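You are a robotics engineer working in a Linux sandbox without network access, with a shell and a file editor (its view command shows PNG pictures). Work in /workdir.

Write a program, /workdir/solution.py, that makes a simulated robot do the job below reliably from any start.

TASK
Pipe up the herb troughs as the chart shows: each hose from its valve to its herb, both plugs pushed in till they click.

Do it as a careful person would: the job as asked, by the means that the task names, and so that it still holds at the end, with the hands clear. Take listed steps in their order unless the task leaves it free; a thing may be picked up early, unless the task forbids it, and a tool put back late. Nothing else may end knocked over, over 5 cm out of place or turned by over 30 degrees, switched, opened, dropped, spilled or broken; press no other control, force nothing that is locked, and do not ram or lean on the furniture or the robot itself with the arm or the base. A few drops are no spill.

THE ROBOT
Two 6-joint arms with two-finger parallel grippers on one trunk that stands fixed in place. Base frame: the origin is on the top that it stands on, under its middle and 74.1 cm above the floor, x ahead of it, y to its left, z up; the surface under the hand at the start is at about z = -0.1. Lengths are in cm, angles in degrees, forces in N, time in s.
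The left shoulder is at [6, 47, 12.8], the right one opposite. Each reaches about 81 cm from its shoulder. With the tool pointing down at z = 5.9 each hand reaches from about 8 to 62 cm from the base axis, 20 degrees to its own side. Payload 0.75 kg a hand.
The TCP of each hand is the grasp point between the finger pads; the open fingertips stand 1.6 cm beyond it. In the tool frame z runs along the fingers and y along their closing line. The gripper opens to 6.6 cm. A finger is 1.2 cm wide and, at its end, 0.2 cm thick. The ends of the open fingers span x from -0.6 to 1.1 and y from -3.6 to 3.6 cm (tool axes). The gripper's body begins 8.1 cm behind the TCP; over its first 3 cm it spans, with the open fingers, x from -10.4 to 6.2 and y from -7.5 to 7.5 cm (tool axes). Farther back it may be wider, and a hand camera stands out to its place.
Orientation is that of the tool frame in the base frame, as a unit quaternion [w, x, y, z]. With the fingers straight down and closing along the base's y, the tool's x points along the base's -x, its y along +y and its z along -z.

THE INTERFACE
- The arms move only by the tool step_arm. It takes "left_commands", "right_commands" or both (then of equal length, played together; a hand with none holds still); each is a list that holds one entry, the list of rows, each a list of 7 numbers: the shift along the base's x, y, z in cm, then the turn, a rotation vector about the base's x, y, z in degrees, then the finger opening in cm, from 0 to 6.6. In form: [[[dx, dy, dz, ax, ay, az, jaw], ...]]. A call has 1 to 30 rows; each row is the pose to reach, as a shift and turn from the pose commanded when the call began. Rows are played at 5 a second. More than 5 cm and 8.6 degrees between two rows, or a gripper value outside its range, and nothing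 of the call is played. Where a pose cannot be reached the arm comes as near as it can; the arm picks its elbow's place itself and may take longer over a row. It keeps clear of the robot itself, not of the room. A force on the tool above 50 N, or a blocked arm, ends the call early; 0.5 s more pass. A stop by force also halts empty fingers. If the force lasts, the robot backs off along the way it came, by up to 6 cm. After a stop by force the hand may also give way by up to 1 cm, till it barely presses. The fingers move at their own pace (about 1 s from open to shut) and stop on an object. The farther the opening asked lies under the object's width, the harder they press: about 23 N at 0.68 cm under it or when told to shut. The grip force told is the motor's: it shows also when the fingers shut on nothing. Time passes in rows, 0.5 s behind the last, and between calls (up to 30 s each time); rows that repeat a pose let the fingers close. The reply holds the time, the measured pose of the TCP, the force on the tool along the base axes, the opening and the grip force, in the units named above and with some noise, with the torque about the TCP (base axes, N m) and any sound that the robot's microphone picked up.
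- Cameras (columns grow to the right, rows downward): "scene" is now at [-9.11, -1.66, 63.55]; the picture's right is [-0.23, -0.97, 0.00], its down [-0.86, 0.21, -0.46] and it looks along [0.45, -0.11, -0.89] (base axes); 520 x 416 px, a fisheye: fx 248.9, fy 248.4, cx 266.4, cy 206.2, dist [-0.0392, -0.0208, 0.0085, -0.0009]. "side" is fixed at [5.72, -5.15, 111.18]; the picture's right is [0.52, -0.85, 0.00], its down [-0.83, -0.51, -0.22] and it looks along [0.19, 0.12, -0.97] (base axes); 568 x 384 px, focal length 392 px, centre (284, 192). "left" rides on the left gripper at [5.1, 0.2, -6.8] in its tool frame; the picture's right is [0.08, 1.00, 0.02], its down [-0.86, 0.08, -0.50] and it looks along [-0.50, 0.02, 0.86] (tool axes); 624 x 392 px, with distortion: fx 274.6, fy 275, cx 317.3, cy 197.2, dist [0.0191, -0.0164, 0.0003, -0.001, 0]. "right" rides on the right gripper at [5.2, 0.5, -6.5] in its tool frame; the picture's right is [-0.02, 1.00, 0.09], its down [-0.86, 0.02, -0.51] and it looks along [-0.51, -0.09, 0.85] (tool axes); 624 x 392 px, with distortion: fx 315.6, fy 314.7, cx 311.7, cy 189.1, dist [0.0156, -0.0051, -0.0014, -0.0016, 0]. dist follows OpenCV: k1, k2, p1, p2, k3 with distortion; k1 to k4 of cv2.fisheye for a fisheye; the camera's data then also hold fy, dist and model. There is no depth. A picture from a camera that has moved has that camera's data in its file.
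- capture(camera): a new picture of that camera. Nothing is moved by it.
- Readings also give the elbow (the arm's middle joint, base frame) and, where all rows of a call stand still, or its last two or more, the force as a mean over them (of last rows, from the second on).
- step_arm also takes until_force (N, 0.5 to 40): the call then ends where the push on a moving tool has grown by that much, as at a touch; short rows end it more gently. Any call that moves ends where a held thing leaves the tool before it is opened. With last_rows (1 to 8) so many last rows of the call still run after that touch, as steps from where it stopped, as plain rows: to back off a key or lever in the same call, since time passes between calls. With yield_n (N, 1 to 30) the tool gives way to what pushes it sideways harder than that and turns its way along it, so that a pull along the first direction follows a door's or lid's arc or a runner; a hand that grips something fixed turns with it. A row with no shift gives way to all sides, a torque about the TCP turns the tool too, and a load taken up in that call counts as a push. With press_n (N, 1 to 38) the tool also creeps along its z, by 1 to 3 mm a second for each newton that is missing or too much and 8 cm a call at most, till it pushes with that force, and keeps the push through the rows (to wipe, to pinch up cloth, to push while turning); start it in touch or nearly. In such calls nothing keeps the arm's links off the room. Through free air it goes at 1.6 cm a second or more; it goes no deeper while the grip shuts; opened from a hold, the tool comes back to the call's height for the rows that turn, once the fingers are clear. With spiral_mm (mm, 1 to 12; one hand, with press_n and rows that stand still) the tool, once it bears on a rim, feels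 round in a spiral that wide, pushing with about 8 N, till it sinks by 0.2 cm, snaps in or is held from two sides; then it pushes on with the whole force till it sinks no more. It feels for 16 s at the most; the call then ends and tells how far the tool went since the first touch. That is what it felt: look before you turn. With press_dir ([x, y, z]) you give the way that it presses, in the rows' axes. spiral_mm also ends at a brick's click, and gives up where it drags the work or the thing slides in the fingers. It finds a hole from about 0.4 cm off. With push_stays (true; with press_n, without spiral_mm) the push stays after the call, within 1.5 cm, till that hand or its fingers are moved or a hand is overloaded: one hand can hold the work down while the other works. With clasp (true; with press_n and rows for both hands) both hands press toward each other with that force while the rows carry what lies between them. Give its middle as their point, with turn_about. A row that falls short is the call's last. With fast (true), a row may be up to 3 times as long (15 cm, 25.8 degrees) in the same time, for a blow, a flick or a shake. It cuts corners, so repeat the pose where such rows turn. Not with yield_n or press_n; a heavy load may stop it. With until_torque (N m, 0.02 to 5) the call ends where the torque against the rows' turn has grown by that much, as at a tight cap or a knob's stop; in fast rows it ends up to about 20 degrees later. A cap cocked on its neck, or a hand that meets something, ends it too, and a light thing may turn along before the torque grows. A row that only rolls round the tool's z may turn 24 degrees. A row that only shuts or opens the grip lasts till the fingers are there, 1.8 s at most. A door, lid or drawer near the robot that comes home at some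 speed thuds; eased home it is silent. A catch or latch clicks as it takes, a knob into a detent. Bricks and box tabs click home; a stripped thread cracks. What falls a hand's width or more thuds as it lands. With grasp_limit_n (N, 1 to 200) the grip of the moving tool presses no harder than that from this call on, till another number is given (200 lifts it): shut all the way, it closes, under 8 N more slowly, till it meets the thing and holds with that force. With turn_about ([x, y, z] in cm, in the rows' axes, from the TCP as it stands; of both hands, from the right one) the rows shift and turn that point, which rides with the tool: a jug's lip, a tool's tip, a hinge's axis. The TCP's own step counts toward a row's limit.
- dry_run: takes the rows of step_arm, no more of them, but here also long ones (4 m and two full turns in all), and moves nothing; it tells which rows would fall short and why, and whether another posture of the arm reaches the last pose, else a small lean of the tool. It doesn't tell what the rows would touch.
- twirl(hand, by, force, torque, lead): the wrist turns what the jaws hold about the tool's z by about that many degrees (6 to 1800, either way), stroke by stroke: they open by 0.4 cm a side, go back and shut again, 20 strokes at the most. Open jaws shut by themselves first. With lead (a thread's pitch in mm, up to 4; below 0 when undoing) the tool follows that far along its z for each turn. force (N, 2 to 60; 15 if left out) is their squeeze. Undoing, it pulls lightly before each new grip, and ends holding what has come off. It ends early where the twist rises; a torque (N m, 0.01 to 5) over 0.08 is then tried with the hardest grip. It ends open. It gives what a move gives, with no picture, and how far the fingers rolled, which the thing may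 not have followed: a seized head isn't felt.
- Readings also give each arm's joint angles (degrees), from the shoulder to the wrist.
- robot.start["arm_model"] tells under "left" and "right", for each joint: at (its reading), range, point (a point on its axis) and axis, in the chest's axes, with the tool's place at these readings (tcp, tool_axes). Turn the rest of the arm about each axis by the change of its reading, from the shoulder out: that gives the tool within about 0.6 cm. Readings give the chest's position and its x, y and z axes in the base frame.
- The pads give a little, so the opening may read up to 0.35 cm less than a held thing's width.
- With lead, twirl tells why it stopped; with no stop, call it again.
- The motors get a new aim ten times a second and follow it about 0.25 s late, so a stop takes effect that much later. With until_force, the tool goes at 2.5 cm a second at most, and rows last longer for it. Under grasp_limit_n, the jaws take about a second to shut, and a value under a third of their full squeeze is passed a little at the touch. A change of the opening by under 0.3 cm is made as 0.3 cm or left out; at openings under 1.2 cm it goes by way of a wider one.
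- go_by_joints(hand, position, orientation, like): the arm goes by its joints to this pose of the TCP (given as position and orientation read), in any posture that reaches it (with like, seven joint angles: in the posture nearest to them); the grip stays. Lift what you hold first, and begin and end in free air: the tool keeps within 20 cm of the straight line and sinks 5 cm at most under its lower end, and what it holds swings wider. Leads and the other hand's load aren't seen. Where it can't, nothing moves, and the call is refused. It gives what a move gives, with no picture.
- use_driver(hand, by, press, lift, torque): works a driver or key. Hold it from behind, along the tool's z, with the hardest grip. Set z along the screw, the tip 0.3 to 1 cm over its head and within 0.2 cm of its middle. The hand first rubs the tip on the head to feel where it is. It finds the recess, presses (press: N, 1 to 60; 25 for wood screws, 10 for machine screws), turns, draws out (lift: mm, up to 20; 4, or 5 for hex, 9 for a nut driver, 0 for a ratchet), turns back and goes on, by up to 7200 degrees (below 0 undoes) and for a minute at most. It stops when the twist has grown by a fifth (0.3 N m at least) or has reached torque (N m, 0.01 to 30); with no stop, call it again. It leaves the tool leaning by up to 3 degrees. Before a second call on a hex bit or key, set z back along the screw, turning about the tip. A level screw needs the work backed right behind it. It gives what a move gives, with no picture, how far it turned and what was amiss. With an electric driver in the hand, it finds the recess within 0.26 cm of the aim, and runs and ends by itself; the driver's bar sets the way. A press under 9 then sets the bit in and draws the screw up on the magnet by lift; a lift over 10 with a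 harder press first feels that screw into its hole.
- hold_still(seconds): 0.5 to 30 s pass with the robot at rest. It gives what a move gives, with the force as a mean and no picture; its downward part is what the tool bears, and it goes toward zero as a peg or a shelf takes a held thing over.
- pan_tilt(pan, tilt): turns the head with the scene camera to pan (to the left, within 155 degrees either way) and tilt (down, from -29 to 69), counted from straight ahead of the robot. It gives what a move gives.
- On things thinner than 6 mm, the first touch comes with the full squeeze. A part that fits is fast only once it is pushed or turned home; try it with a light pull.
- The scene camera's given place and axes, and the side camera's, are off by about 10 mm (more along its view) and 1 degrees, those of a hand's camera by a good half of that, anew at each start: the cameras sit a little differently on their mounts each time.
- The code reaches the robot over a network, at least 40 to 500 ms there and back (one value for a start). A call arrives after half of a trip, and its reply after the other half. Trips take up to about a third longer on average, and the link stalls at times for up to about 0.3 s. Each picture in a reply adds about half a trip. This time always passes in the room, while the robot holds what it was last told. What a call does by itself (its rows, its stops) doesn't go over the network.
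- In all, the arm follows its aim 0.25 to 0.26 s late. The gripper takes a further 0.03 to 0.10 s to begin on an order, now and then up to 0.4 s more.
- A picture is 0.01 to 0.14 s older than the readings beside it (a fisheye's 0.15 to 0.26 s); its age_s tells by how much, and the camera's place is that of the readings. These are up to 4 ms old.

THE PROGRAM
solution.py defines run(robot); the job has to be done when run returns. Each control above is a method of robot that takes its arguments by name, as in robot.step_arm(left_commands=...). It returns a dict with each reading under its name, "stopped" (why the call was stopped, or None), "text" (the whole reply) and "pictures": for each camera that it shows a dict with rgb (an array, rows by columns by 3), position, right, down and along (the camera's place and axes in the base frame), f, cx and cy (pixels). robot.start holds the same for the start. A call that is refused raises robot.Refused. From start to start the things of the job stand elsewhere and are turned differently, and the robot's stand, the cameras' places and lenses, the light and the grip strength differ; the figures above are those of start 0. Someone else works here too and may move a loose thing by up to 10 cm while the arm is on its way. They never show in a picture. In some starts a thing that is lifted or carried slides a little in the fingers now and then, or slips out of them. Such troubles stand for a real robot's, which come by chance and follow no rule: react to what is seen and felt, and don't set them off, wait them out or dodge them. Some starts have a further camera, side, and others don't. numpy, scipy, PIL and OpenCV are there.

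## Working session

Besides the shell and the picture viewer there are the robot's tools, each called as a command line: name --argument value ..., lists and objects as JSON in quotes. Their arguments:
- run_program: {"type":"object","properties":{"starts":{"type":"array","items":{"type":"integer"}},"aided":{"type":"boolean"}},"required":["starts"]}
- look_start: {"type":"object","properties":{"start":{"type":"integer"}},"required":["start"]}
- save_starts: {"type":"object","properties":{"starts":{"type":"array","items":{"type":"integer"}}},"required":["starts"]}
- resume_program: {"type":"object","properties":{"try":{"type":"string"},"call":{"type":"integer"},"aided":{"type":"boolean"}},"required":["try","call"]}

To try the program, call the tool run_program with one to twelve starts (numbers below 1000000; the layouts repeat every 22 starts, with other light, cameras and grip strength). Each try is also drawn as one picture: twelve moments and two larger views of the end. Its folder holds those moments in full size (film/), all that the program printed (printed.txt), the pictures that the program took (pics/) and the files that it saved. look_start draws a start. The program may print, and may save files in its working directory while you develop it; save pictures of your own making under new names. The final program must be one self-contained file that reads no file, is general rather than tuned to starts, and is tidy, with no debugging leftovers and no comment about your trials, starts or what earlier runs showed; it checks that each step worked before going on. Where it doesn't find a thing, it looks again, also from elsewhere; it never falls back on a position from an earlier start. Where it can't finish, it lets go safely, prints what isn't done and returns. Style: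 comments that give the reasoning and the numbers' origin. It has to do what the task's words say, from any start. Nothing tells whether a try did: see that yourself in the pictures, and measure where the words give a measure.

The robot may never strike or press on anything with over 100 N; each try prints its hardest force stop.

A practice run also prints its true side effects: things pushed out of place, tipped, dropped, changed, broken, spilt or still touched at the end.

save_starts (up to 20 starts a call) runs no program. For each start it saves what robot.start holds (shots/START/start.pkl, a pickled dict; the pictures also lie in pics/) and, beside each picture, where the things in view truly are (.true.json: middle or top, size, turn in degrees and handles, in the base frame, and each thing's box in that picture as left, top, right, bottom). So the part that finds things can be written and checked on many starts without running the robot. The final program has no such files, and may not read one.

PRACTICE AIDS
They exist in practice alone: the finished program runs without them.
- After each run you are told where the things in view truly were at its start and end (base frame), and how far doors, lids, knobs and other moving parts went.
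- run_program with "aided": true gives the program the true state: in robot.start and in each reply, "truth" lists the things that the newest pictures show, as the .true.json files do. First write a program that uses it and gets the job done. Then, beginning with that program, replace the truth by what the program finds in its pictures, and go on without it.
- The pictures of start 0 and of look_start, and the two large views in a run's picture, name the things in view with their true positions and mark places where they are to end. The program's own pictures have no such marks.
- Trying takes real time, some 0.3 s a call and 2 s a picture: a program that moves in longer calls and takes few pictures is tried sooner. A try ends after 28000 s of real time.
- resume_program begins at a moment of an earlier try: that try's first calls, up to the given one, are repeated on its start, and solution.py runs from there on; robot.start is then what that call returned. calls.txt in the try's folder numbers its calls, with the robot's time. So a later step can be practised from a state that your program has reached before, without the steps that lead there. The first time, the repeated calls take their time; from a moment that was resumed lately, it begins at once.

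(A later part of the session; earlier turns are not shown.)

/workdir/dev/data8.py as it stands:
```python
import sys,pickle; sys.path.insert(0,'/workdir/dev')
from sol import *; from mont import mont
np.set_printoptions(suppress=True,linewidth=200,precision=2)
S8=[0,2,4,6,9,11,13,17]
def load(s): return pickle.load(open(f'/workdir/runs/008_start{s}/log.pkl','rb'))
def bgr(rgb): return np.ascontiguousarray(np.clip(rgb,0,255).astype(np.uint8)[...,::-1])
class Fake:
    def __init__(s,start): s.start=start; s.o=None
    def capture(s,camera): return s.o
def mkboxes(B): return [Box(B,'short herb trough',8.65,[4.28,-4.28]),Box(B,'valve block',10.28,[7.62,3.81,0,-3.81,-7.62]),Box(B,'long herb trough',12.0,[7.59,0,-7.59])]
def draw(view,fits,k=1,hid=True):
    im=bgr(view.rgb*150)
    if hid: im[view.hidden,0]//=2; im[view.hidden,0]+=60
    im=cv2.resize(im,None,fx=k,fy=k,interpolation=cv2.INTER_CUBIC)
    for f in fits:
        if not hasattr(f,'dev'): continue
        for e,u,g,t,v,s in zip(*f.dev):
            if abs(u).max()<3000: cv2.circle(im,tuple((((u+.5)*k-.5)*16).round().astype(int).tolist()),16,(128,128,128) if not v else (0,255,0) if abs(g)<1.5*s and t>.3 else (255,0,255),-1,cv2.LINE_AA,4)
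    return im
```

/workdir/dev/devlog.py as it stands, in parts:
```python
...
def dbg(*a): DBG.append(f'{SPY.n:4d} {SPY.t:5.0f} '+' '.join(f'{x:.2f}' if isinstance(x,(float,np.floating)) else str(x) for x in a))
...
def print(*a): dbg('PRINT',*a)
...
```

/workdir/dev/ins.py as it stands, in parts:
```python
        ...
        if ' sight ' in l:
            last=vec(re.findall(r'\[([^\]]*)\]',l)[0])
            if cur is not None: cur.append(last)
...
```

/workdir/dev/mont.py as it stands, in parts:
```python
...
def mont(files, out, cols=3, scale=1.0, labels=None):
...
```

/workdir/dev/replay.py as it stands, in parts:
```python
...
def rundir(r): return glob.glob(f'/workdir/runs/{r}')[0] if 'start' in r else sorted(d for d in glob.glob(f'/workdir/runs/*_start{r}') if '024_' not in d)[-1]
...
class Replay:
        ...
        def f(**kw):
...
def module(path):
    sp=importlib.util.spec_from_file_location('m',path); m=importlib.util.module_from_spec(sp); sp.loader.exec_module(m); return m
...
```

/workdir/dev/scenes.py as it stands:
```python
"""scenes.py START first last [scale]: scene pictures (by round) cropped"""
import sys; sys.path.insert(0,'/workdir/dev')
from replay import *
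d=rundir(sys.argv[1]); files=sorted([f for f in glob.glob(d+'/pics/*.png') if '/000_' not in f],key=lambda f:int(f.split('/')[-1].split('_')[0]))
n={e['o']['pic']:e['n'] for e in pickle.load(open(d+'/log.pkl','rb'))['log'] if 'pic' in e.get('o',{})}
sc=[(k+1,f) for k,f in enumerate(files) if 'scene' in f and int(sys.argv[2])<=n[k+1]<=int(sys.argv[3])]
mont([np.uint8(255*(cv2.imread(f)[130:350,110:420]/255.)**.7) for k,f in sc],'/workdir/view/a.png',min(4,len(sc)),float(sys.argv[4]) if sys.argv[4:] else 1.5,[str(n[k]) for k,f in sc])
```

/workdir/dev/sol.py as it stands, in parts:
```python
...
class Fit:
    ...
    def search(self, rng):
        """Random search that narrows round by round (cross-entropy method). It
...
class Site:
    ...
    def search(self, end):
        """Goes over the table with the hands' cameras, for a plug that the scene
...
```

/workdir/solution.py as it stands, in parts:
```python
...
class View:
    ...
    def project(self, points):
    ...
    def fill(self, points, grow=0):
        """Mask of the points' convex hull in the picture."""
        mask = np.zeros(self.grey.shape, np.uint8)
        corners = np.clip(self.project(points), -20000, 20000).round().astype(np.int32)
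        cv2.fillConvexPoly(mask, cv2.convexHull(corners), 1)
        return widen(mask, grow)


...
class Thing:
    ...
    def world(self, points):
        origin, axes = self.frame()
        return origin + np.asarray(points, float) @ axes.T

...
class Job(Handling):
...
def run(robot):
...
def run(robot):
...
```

```bash
cd /workdir; cat dev/o_room.py; cat dev/fake.py; python3 dev/scenes.py 41 0 700 1.5
```

```text
from fake import *
J=job(19); k=int(sys.argv[1]); box=J.boxes[k]; x0=J.belief.x[box.pose].copy(); J.arms=J.arms[1:]
for dyaw in (-25,-12,0,12,25):
    row=[]
    for a in range(0,360,45):
        J.belief.x[box.pose]=x0+[*(4.2*heading(a))[:2],dyaw]; J.approaches.clear(); J.block.filled.clear(); o=[]
        for e in J.ends[4:1:-1]:
            g=J.grips_for(e); o.append(f'{g[0][0]:.0f}' if g else '-'); e.box.filled.add(e.y)
        row.append(f"{a}:"+','.join(o))
    print(box.name,dyaw,*row,flush=True)
import sys,time,glob,os; sys.path.insert(0,'/workdir/dev')
from data8 import *
def layouts():
    f='/workdir/dev/layouts.pkl'; LY=pickle.load(open(f,'rb')) if os.path.exists(f) else {}
    for d in sorted(glob.glob('/workdir/runs/*_start*')):
        s=int(d.split('start')[-1])%22
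        if s in LY or int(d.split('/')[-1][:3])<21 or not os.path.exists(d+'/log.pkl'): continue
        B={}
        for e in pickle.load(open(d+'/log.pkl','rb'))['log'][:50]:
            for t in e.get('o',{}).get('truth',[]):
                if t['name'] in('short herb trough','long herb trough','valve block'): B[t['name'][0]]=(t['centre'],wrap(t['yaw']+90),t['size'])
        if len(B)==3: LY[s]=B
    pickle.dump(LY,open(f,'wb')); return LY
LY=layouts()
CH={0:(53.9,2.5),2:(60,0),3:(60.9,1.4),4:(58.6,1.9),5:(59,-1.2),6:(61.6,-2.2),7:(61.5,5.4),8:(59.1,3.8),9:(62,-1.5),10:(61.9,1.8),11:(56.9,1.2),13:(49.6,4.5),14:(59.5,0),15:(54.8,2.6),16:(56.7,4.6),17:(61.2,3),18:(57.6,11),20:(56.4,-2.8),21:(60,-3.3)}
def job(s):
    rb=Fake(pickle.load(open(f'/workdir/shots/{s}/start.pkl','rb'))); J=Job(rb); L=LY[s%22]; b=J.belief
    for box in J.boxes: c,y,size=L[box.name[0]]; b.x[box.pose]=[c[0],c[1],y]
    b.x[b.room]=[-.4,L['l'][2][0]/24.]
    b.x[J.chart.pose]=[*CH.get(s%22,(57.5,0)),12.6,0]
    l,sh,v=J.boxes
    J.ends=[End(c,v,y) for c,y in zip(COLOURS,v.sockets)]+[End(c,*e) for c,e in zip(COLOURS,[(sh,-4.28),(l,7.59),(sh,4.28),(l,0.),(l,-7.59)])]
    return J
```

View /workdir/view/a.png

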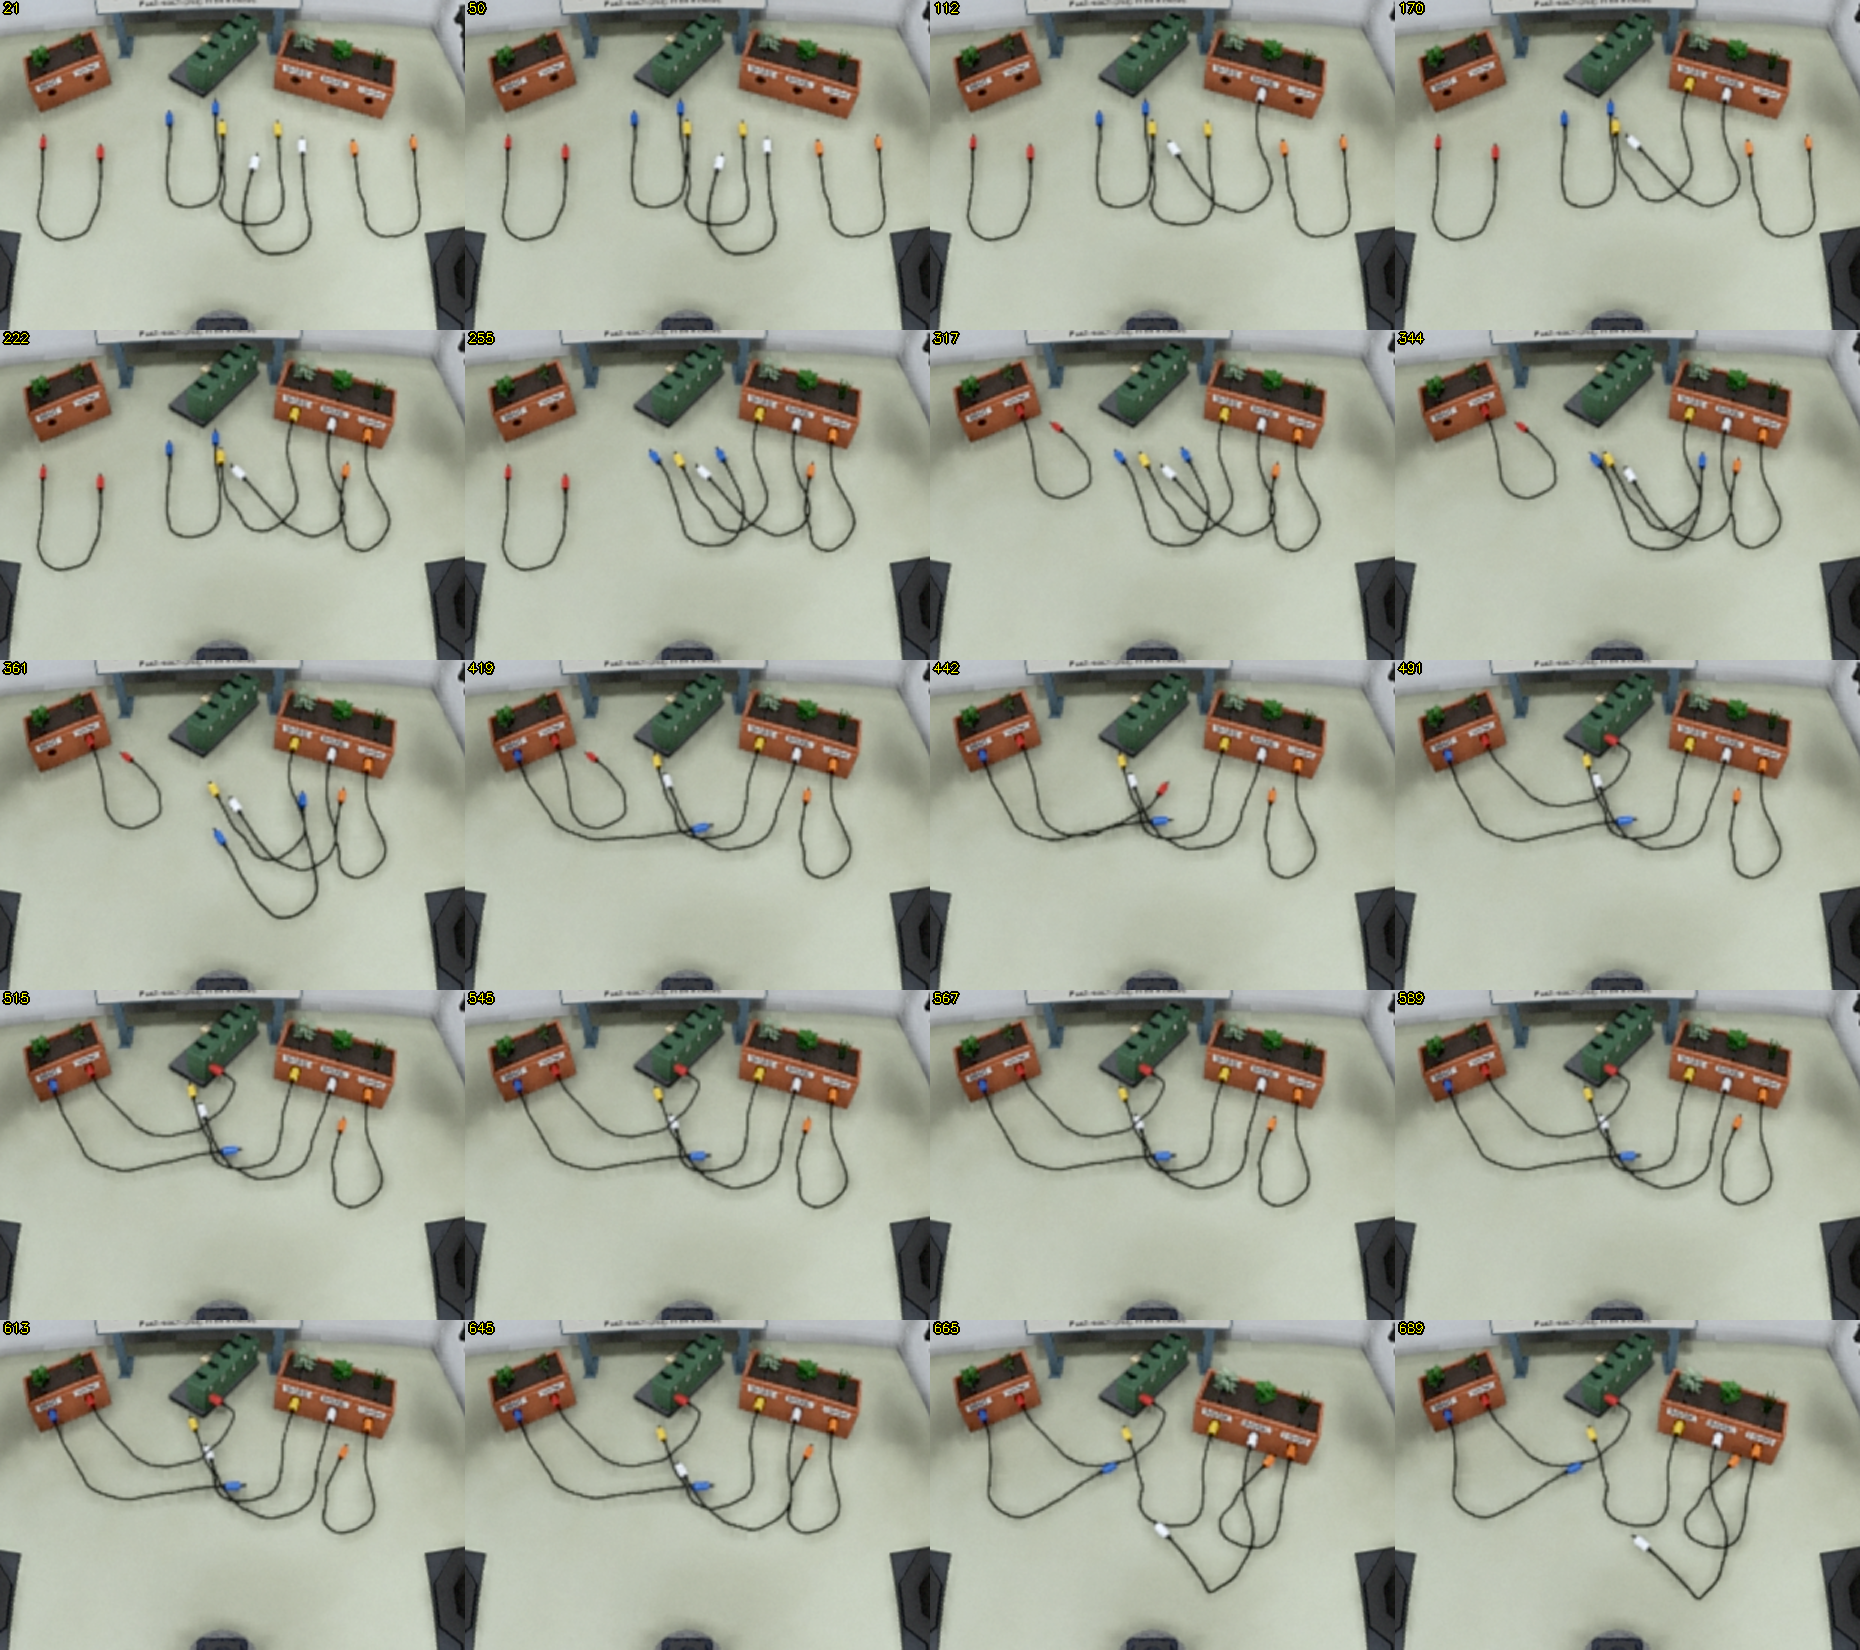

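```bash
cd /workdir; cat dev/replay.py; cat dev/devlog.py; cat dev/state.py; cat dev/t_x.py; cat dev/x.sh dev/xo.sh; cat dev/smoke.py
```

```text
"""replay.py RUN [new] pics... : replays a run (own solution.py, or the current with 'new'), draws fits of the pics into view/a.png"""
import sys,pickle,glob,importlib.util,cv2,numpy as np
sys.path.insert(0,'/workdir/dev')
from data8 import draw; from mont import mont
def rundir(r): return glob.glob(f'/workdir/runs/{r}')[0] if 'start' in r else sorted(d for d in glob.glob(f'/workdir/runs/*_start{r}') if '024_' not in d)[-1]
class Done(BaseException): pass
class Replay:
    replay=1
    class Refused(Exception): pass
    def __init__(s,d,last=1e9):
        D=pickle.load(open(d+'/log.pkl','rb')); s.start=D['start']; s.log=D['log']; s.k=0; s.d=d; s.last=last
        s.files=sorted([f for f in glob.glob(d+'/pics/*.png') if '/000_' not in f],key=lambda f:int(f.split('/')[-1].split('_')[0]))
    def __getattr__(s,k):
        def f(**kw):
            if s.k>=len(s.log): raise Done()
            e=s.log[s.k]; s.k+=1
            if e['call']!=k: print('diverged at',s.k,k,e['call']); raise Done()
            if 'refused' in e: raise s.Refused(e['refused'])
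            o=e['o']
            if k=='capture':
                if o['pic']>s.last: raise Done()
                for c,p in o['pictures'].items(): p['rgb']=cv2.imread(s.files[o['pic']-1])[...,::-1].copy()
            return o
        return f
def module(path):
    sp=importlib.util.spec_from_file_location('m',path); m=importlib.util.module_from_spec(sp); sp.loader.exec_module(m); return m
if __name__=='__main__':
    d=rundir(sys.argv[1]); new='new' in sys.argv; pics=[int(a) for a in sys.argv[2:] if a.isdigit()]
    m=module('/workdir/solution.py' if new else d+'/solution.py'); got={}
    def ov(fit):
        if m.SPY.pic in pics: got.setdefault(m.SPY.pic,[]).append(fit)
    m.OV=ov
    try: m.run(Replay(d,max(pics) if pics else 1e9))
    except Done: pass
    open('/workdir/view/dbg.txt','w').write('\n'.join(m.DBG)+'\n')
    if got: mont([draw(f[0].view,f) for f in got.values()],'/workdir/view/a.png',min(2,len(got)) if len(got)<5 else 3,1.0,[str(k) for k in got])


# ---- dev logging
import pickle as _pk, time as _tm, traceback as _tb
np.set_printoptions(suppress=True,linewidth=200,precision=2)
LOG=[]; DBG=[]
def dbg(*a): DBG.append(f'{SPY.n:4d} {SPY.t:5.0f} '+' '.join(f'{x:.2f}' if isinstance(x,(float,np.floating)) else str(x) for x in a))
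class Spy:
    def __init__(s,r):
        s.r=r; s.start=r.start; s.Refused=r.Refused; s.truth=r.start.get('truth',[]); s.n=0; s.t=0; s.pic=0
    def __getattr__(s,k):
        def f(**kw):
            s.n+=1
            if s.n>1250: raise RuntimeError('call cap')
            try: o=getattr(s.r,k)(**kw)
            except s.Refused as e:
                LOG.append(dict(n=s.n,call=k,kw=kw,refused=str(e))); dbg('REFUSED',k,e); raise
            s.truth=o.get('truth',s.truth); s.t=o.get('time',s.t)
            keep={a:b for a,b in o.items() if a not in('text','pictures')}
            if k=='capture':
                s.pic+=1; keep['pic']=s.pic; keep['pictures']={c:{a:b for a,b in p.items() if a!='rgb'} for c,p in o['pictures'].items()}
            if o.get('stopped'): dbg('STOPPED',o['stopped'])
            if o.get('heard'): dbg('   heard',o['heard'])
            LOG.append(dict(n=s.n,call=k,kw=kw,o=keep)); return o
        return f
_print=print
def print(*a): dbg('PRINT',*a)
_run=globals().get('run')
def run(robot):
    global SPY
    SPY=Spy(robot); t0=_tm.process_time()
    try: test(SPY)
    except Exception: dbg(_tb.format_exc()); _print('EXC')
    dbg('END cpu',_tm.process_time()-t0,'pics',SPY.pic)
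    if not getattr(robot,'replay',0)==1:
        _pk.dump(dict(start=dict(robot.start),log=LOG),open('log.pkl','wb')); open('dbg.txt','w').write('\n'.join(DBG)+'\n'); _print(' '*3000)
"""state.py RUNDIR CALL: freezes the Job's state after that call into dev/blob.py (use restore(robot) in a resumed test)"""
import sys,base64,zlib,copy; sys.path.insert(0,'/workdir/dev')
from replay import *
d=rundir(sys.argv[1]); n=int(sys.argv[2]); m=module(d+'/solution.py'); J=[]
init=m.Job.__init__
def i2(s,r): J.append(s); init(s,r)
m.Job.__init__=i2
S={}
def freeze():
    j=J[0]; pick=lambda o,ks:{k:copy.deepcopy(getattr(o,k)) for k in ks.split() if hasattr(o,k)}
    st={k:v for k,v in R.start.items() if k not in('text',)}; st['pictures']={c:{a:b for a,b in p.items() if a!='rgb'} for c,p in st['pictures'].items()}
    S.update(start=st,x=j.belief.x.copy(),cov=j.belief.cov.copy(),arms=[(pick(a,'way q_read aim jaw opening table_colour bias'),pick(a.friction,'state cov')) for a in j.arms],
      boxes=[pick(b,'filled labels marks') for b in j.boxes],ends=[(e.colour,j.boxes.index(e.box),e.y,pick(e,'clicked pulled setbacks misses')) for e in j.ends],
      plug=(j.plug.colour,j.plug.arm and j.plug.arm.name),TB=m.TB,truth=m.SPY.truth)
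class R2(Replay):
    def __getattr__(s,k):
        f=Replay.__getattr__(s,k)
        def g(**kw):
            if s.k>=n: freeze(); raise Done()
            return f(**kw)
        return g
R=R2(d)
try: m.run(R)
except Done: pass
open('/workdir/dev/blob.py','w').write('BLOB='+repr(base64.b64encode(zlib.compress(pickle.dumps(S))))+'''
def restore(robot):
    import base64,zlib,pickle
    S=pickle.loads(zlib.decompress(base64.b64decode(BLOB))); robot.start=S['start']; j=Job(robot); robot.truth=S['truth']; TB.update(S['TB'])
    n=len(S['x']); j.belief.x[:n]=S['x']; j.belief.cov[:n,:n]=S['cov']
    for a,(u,v) in zip(j.arms,S['arms']): a.__dict__.update(u); a.friction.__dict__.update(v)
    for b,u in zip(j.boxes,S['boxes']): b.__dict__.update(u)
    for c,k,y,u in S['ends']: j.ends.append(End(c,j.boxes[k],y)); j.ends[-1].__dict__.update(u)
    j.plug.colour=S['plug'][0]; j.plug.arm=S['plug'][1] and j.arms[S['plug'][1]=='right']
    return j
def the_end(j,s): return [e for e in j.ends if e.colour[0]+e.box.name[0]==s][0]
''')
print('ok',S['plug'])
def test(robot):
    j=restore(robot); e=the_end(j,'ov'); arm=j.plug.arm
    j.line_up(arm,e,40); j.work_in(arm,e,40)
#!/bin/bash
/workdir/dev/build.sh dev/aid.py dev/t_job.py dev/blob.py ${1:-dev/t_x.py}
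#!/bin/bash
# shows the newest (resumed) run's output and renames its folder
d=$(ls -d /workdir/runs/* | tail -1); grep -h -v -E "${1:- fit | sight |moveerr}" $d/dbg.txt | cut -c1-220; [[ $d == *start* ]] && mv $d ${d/_start/_x}; true
from dump import *
for r in ('36','38'):
    for s in [s for s in states(r) if s['kind']=='scene'][:12:3]:
        j,v=thaw(s); print(r,s['n'],' '.join(f'{o[1].colour[0]}{o[1].box.name[0]}{o[0]:.0f}' for o in j.candidates()))
print(j.next_step([e for e in j.ends if not e.clicked]))
ims=[];A='31@750 40@388 40@714 42@585 38@711 34@581 22@543 36@693 41@651 38@588 41@228 23@695'.split()
for a in A:
    r,n=a.split('@'); s=[s for s in states(r) if s['kind']=='pull' and s['n']==int(n)][0]; j,v=thaw(s); im=pic(v); e=j.ends[s['end']]
    j.planner.tether=next((t.seat(-5) for t in j.ends if t.colour==e.colour and t.filled),None)
    line(im,v,trace_hose(v,j.open_ground(v),j.plug.place,yaw_of(j.plug.way),14)[0],(0,255,0))
    for R,c in((s['r'],(255,0,0)),(j.plan_pull(v,e),(0,0,255))):
        if R: P=np.array([p+FINGER_END*rot[:,2] for p,rot in R[1:]]); P[:,2]+=.4; line(im,v,P,c); cv2.circle(im,v.project(P[0]).astype(int),7,c,1)
    c=v.project(j.plug.place).astype(int); x0=np.clip(c[0]-160,0,624-320); ims.append(im[:230,x0:x0+320])
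mont(ims,'/workdir/view/a.png',4,1.15,A)
```

```bash
cd /workdir; cat > dev/o_lift.py <<'E'
import sys,re; sys.path.insert(0,'/workdir/dev')
from replay import *
out=[]
for d in sorted(glob.glob('/workdir/runs/03[347]_start*')):
    files=sorted([f for f in glob.glob(d+'/pics/*.png') if '/000_' not in f],key=lambda f:int(f.split('/')[-1].split('_')[0]))
    way=None; pics=None
    for l in open(d+'/dbg.txt'):
        if ' WAY ' in l: way=np.array(re.findall(r'\[([^\]]*)\]',l)[0].split(),float); pics=None
        if 'gripped' in l: pics=[]; out.append((d[-11:].replace('_start','/').lstrip('/0'),int(l.split()[0]),way,pics))
        if 'fit' in l and 'held' in l and pics is not None and len(pics)<2: pics.append(files[int(re.search(r' p(\d+)',l).group(1))-1])
sel=[o for o in out if (o[2][0]>.1 or len(o[2])>3 and o[2][3] or o[2][2]>0) and o[3]]
print(len(out),len(sel))
ims=[];lab=[]
for n,c,w,p in sel:
    ims.append(np.hstack([np.uint8(255*(cv2.imread(f)[40:330,240:390]/255.)**.6) for f in (p*2)[:2]])); lab.append(f'{n}@{c} '+' '.join(f'{x:.1f}' for x in w))
a=int(sys.argv[1]); mont(ims[a:a+35],'/workdir/view/a.png',7,.85,lab[a:a+35])
E
python3 dev/o_lift.py 0
```

```text
402 112
```

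View /workdir/view/a.png

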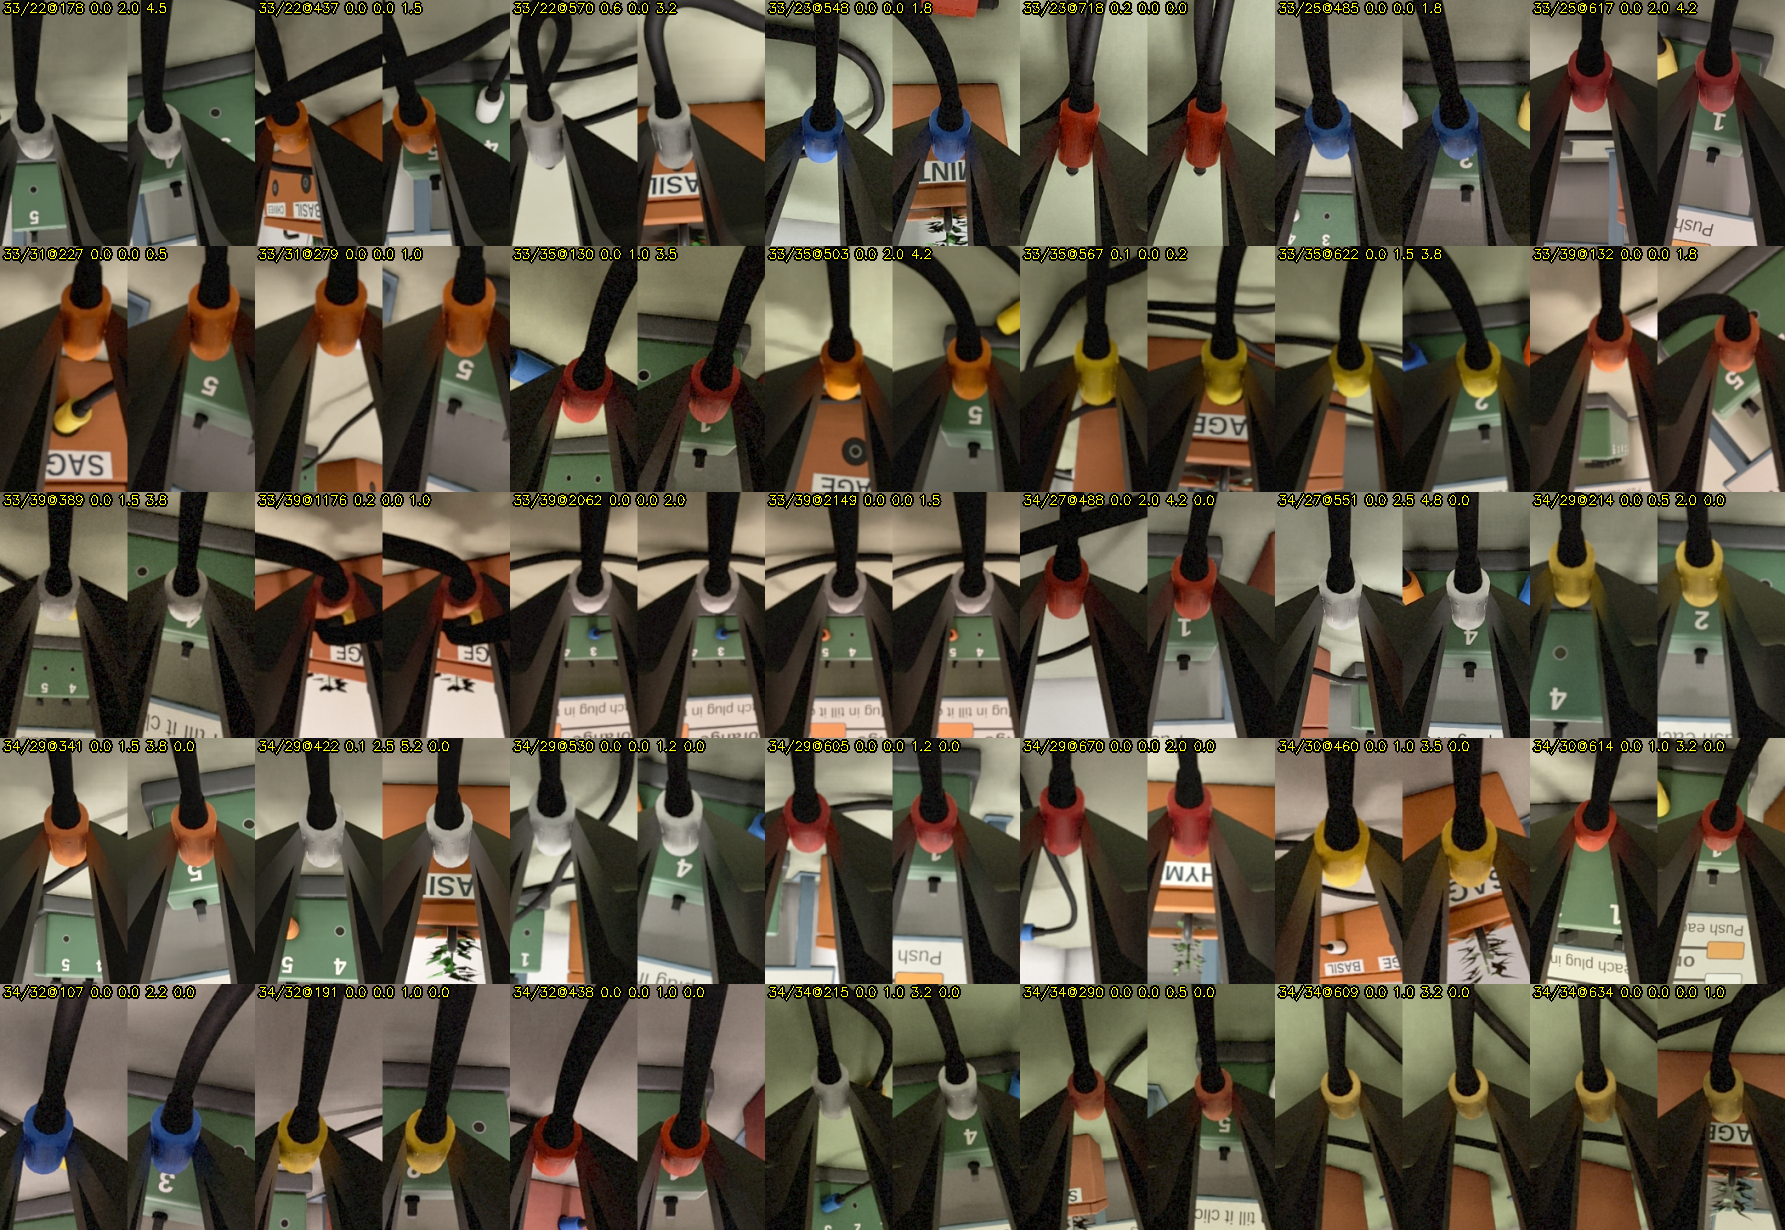

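```bash
cd /workdir; sed -i 's/(o\[2\]\[0\]>.1 or len(o\[2\])>3 and o\[2\]\[3\] or o\[2\]\[2\]>0)/(o[2][0]>.25 or len(o[2])>3 and o[2][3])/' dev/o_lift.py; python3 dev/o_lift.py 0
```

```text
402 26
```

View /workdir/view/a.png

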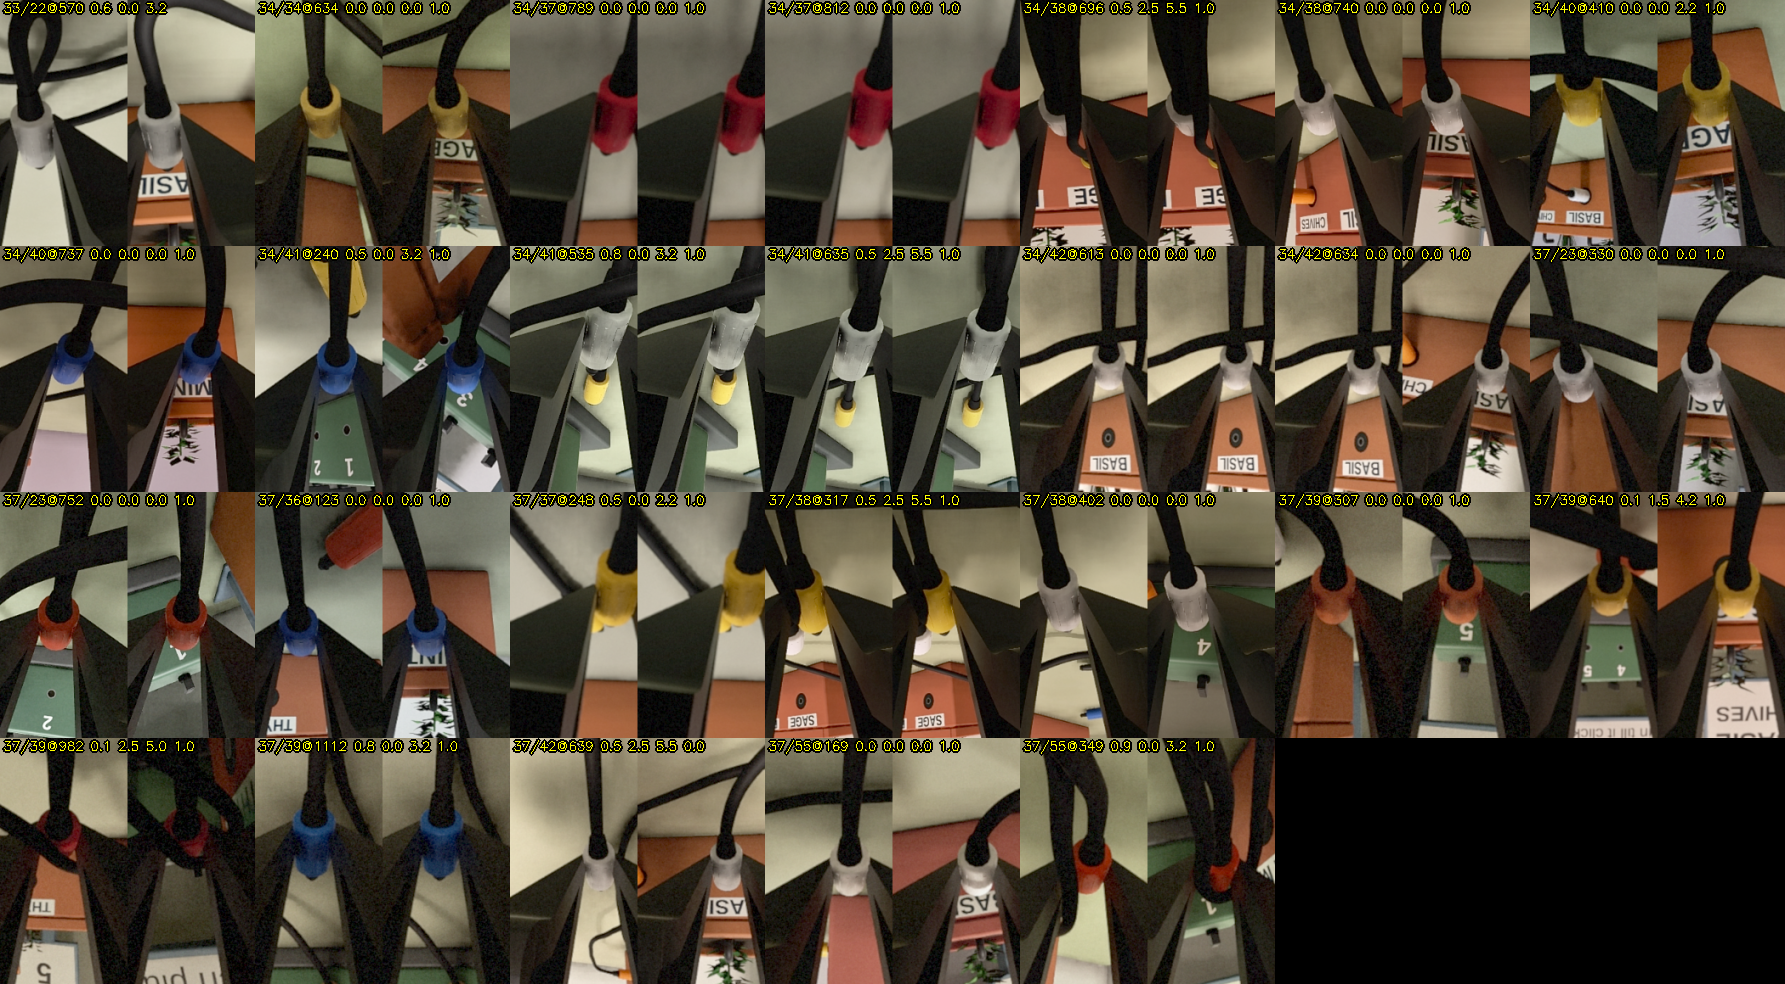

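```bash
cd /workdir; cat > dev/o_bar.py <<'E'
import sys; sys.path.insert(0,'/workdir/dev')
from replay import *
d=rundir(sys.argv[1]); m=module(d+'/solution.py'); out=[]
f=m.Job.check_grip
def g(j,view,slip=1.0):
    try: f(j,view,slip)
    finally:
        if sys._getframe(1).f_code.co_name=='lift':
            P=j.plug; c=view.project(P.place).astype(int); cut=lambda a:a[max(c[1]-60,0):c[1]+60,c[0]-50:c[0]+50].copy()
            out.append(dict(n=m.SPY.n,colour=P.colour,rgb=cut(view.rgb).astype(np.float16),own=cut(view.masks[P.colour]),**{k:cut(view.fill(P.world(getattr(P,k)))) for k in('BARREL','SLEEVE','HOSE')}))
m.Job.check_grip=g
try: m.run(Replay(d))
except Done: pass
pickle.dump(out,open(f'/workdir/dump/bar_{d.split("/")[-1]}.pkl','wb'))
E
(echo 037_start55 037_start39 037_start38 034_start38 037_start23 037_start37 037_start42 037_start62 | tr ' ' '\n' | OMP_NUM_THREADS=1 xargs -P1 -n1 python3 dev/o_bar.py > /tmp/bar.log 2>&1 &) ; cat dev/o_ord.py; cd dev; OMP_NUM_THREADS=1 timeout 500 python3 o_ord.py 19 17 6 | cut -c1-250
```

```text
from fake import *
for s in (list(map(int,sys.argv[1:])) or sorted(LY)):
    J=job(s); t=time.process_time(); out=[]
    ends=J.ends[:5]
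    while ends:
        h=[max(J.hindrance(e),1.5) for e in ends]; ok=[e for e,x in zip(ends,h) if x==min(h)]
        e=max(ok,key=J.hindrance); g=J.grips_for(e)
        out.append(f"{e.colour[0]}:{g[0][0]:.1f}{g[0][1].name[0]}{g[0][2]}/{J.approach(g[0][1],e,g[0][2])[1]}(h{J.hindrance(e):.1f},{len(ok)}/{len(ends)})" if g else e.colour[0]+':NONE'); e.box.filled.add(e.y); ends.remove(e)
    for e in J.ends[5:]:
        g=J.grips_for(e)
        if not g or g[0][0]>3.5: out.append(f"{e.colour[0]}{e.box.name[0]}:"+(f"{g[0][0]:.1f}{g[0][1].name[0]}{g[0][2]}/{J.approach(g[0][1],e,g[0][2])[1]}" if g else 'NONE'))
    print(s,*out,f'{time.process_time()-t:.0f}s')
19 b:6.5r28/-40(h0.0,3/5) y:3.2r35/-30(h0.0,3/4) r:2.4r35/-10(h0.0,3/3) w:NONE o:NONE 14s
17 o:2.2l35/0(h0.3,2/5) r:13.4l22/40(h0.0,1/4) y:4.1l28/30(h0.0,1/3) b:2.7l35/20(h0.0,1/2) w:2.5l28/0(h0.0,1/1) 15s
6 o:1.9r35/0(h0.3,5/5) y:2.0l35/0(h0.2,4/4) r:1.9l35/0(h0.0,3/3) b:2.5l42/0(h0.0,2/2) w:2.4r42/0(h0.0,1/1) yl:7.8r35/30 16s
```

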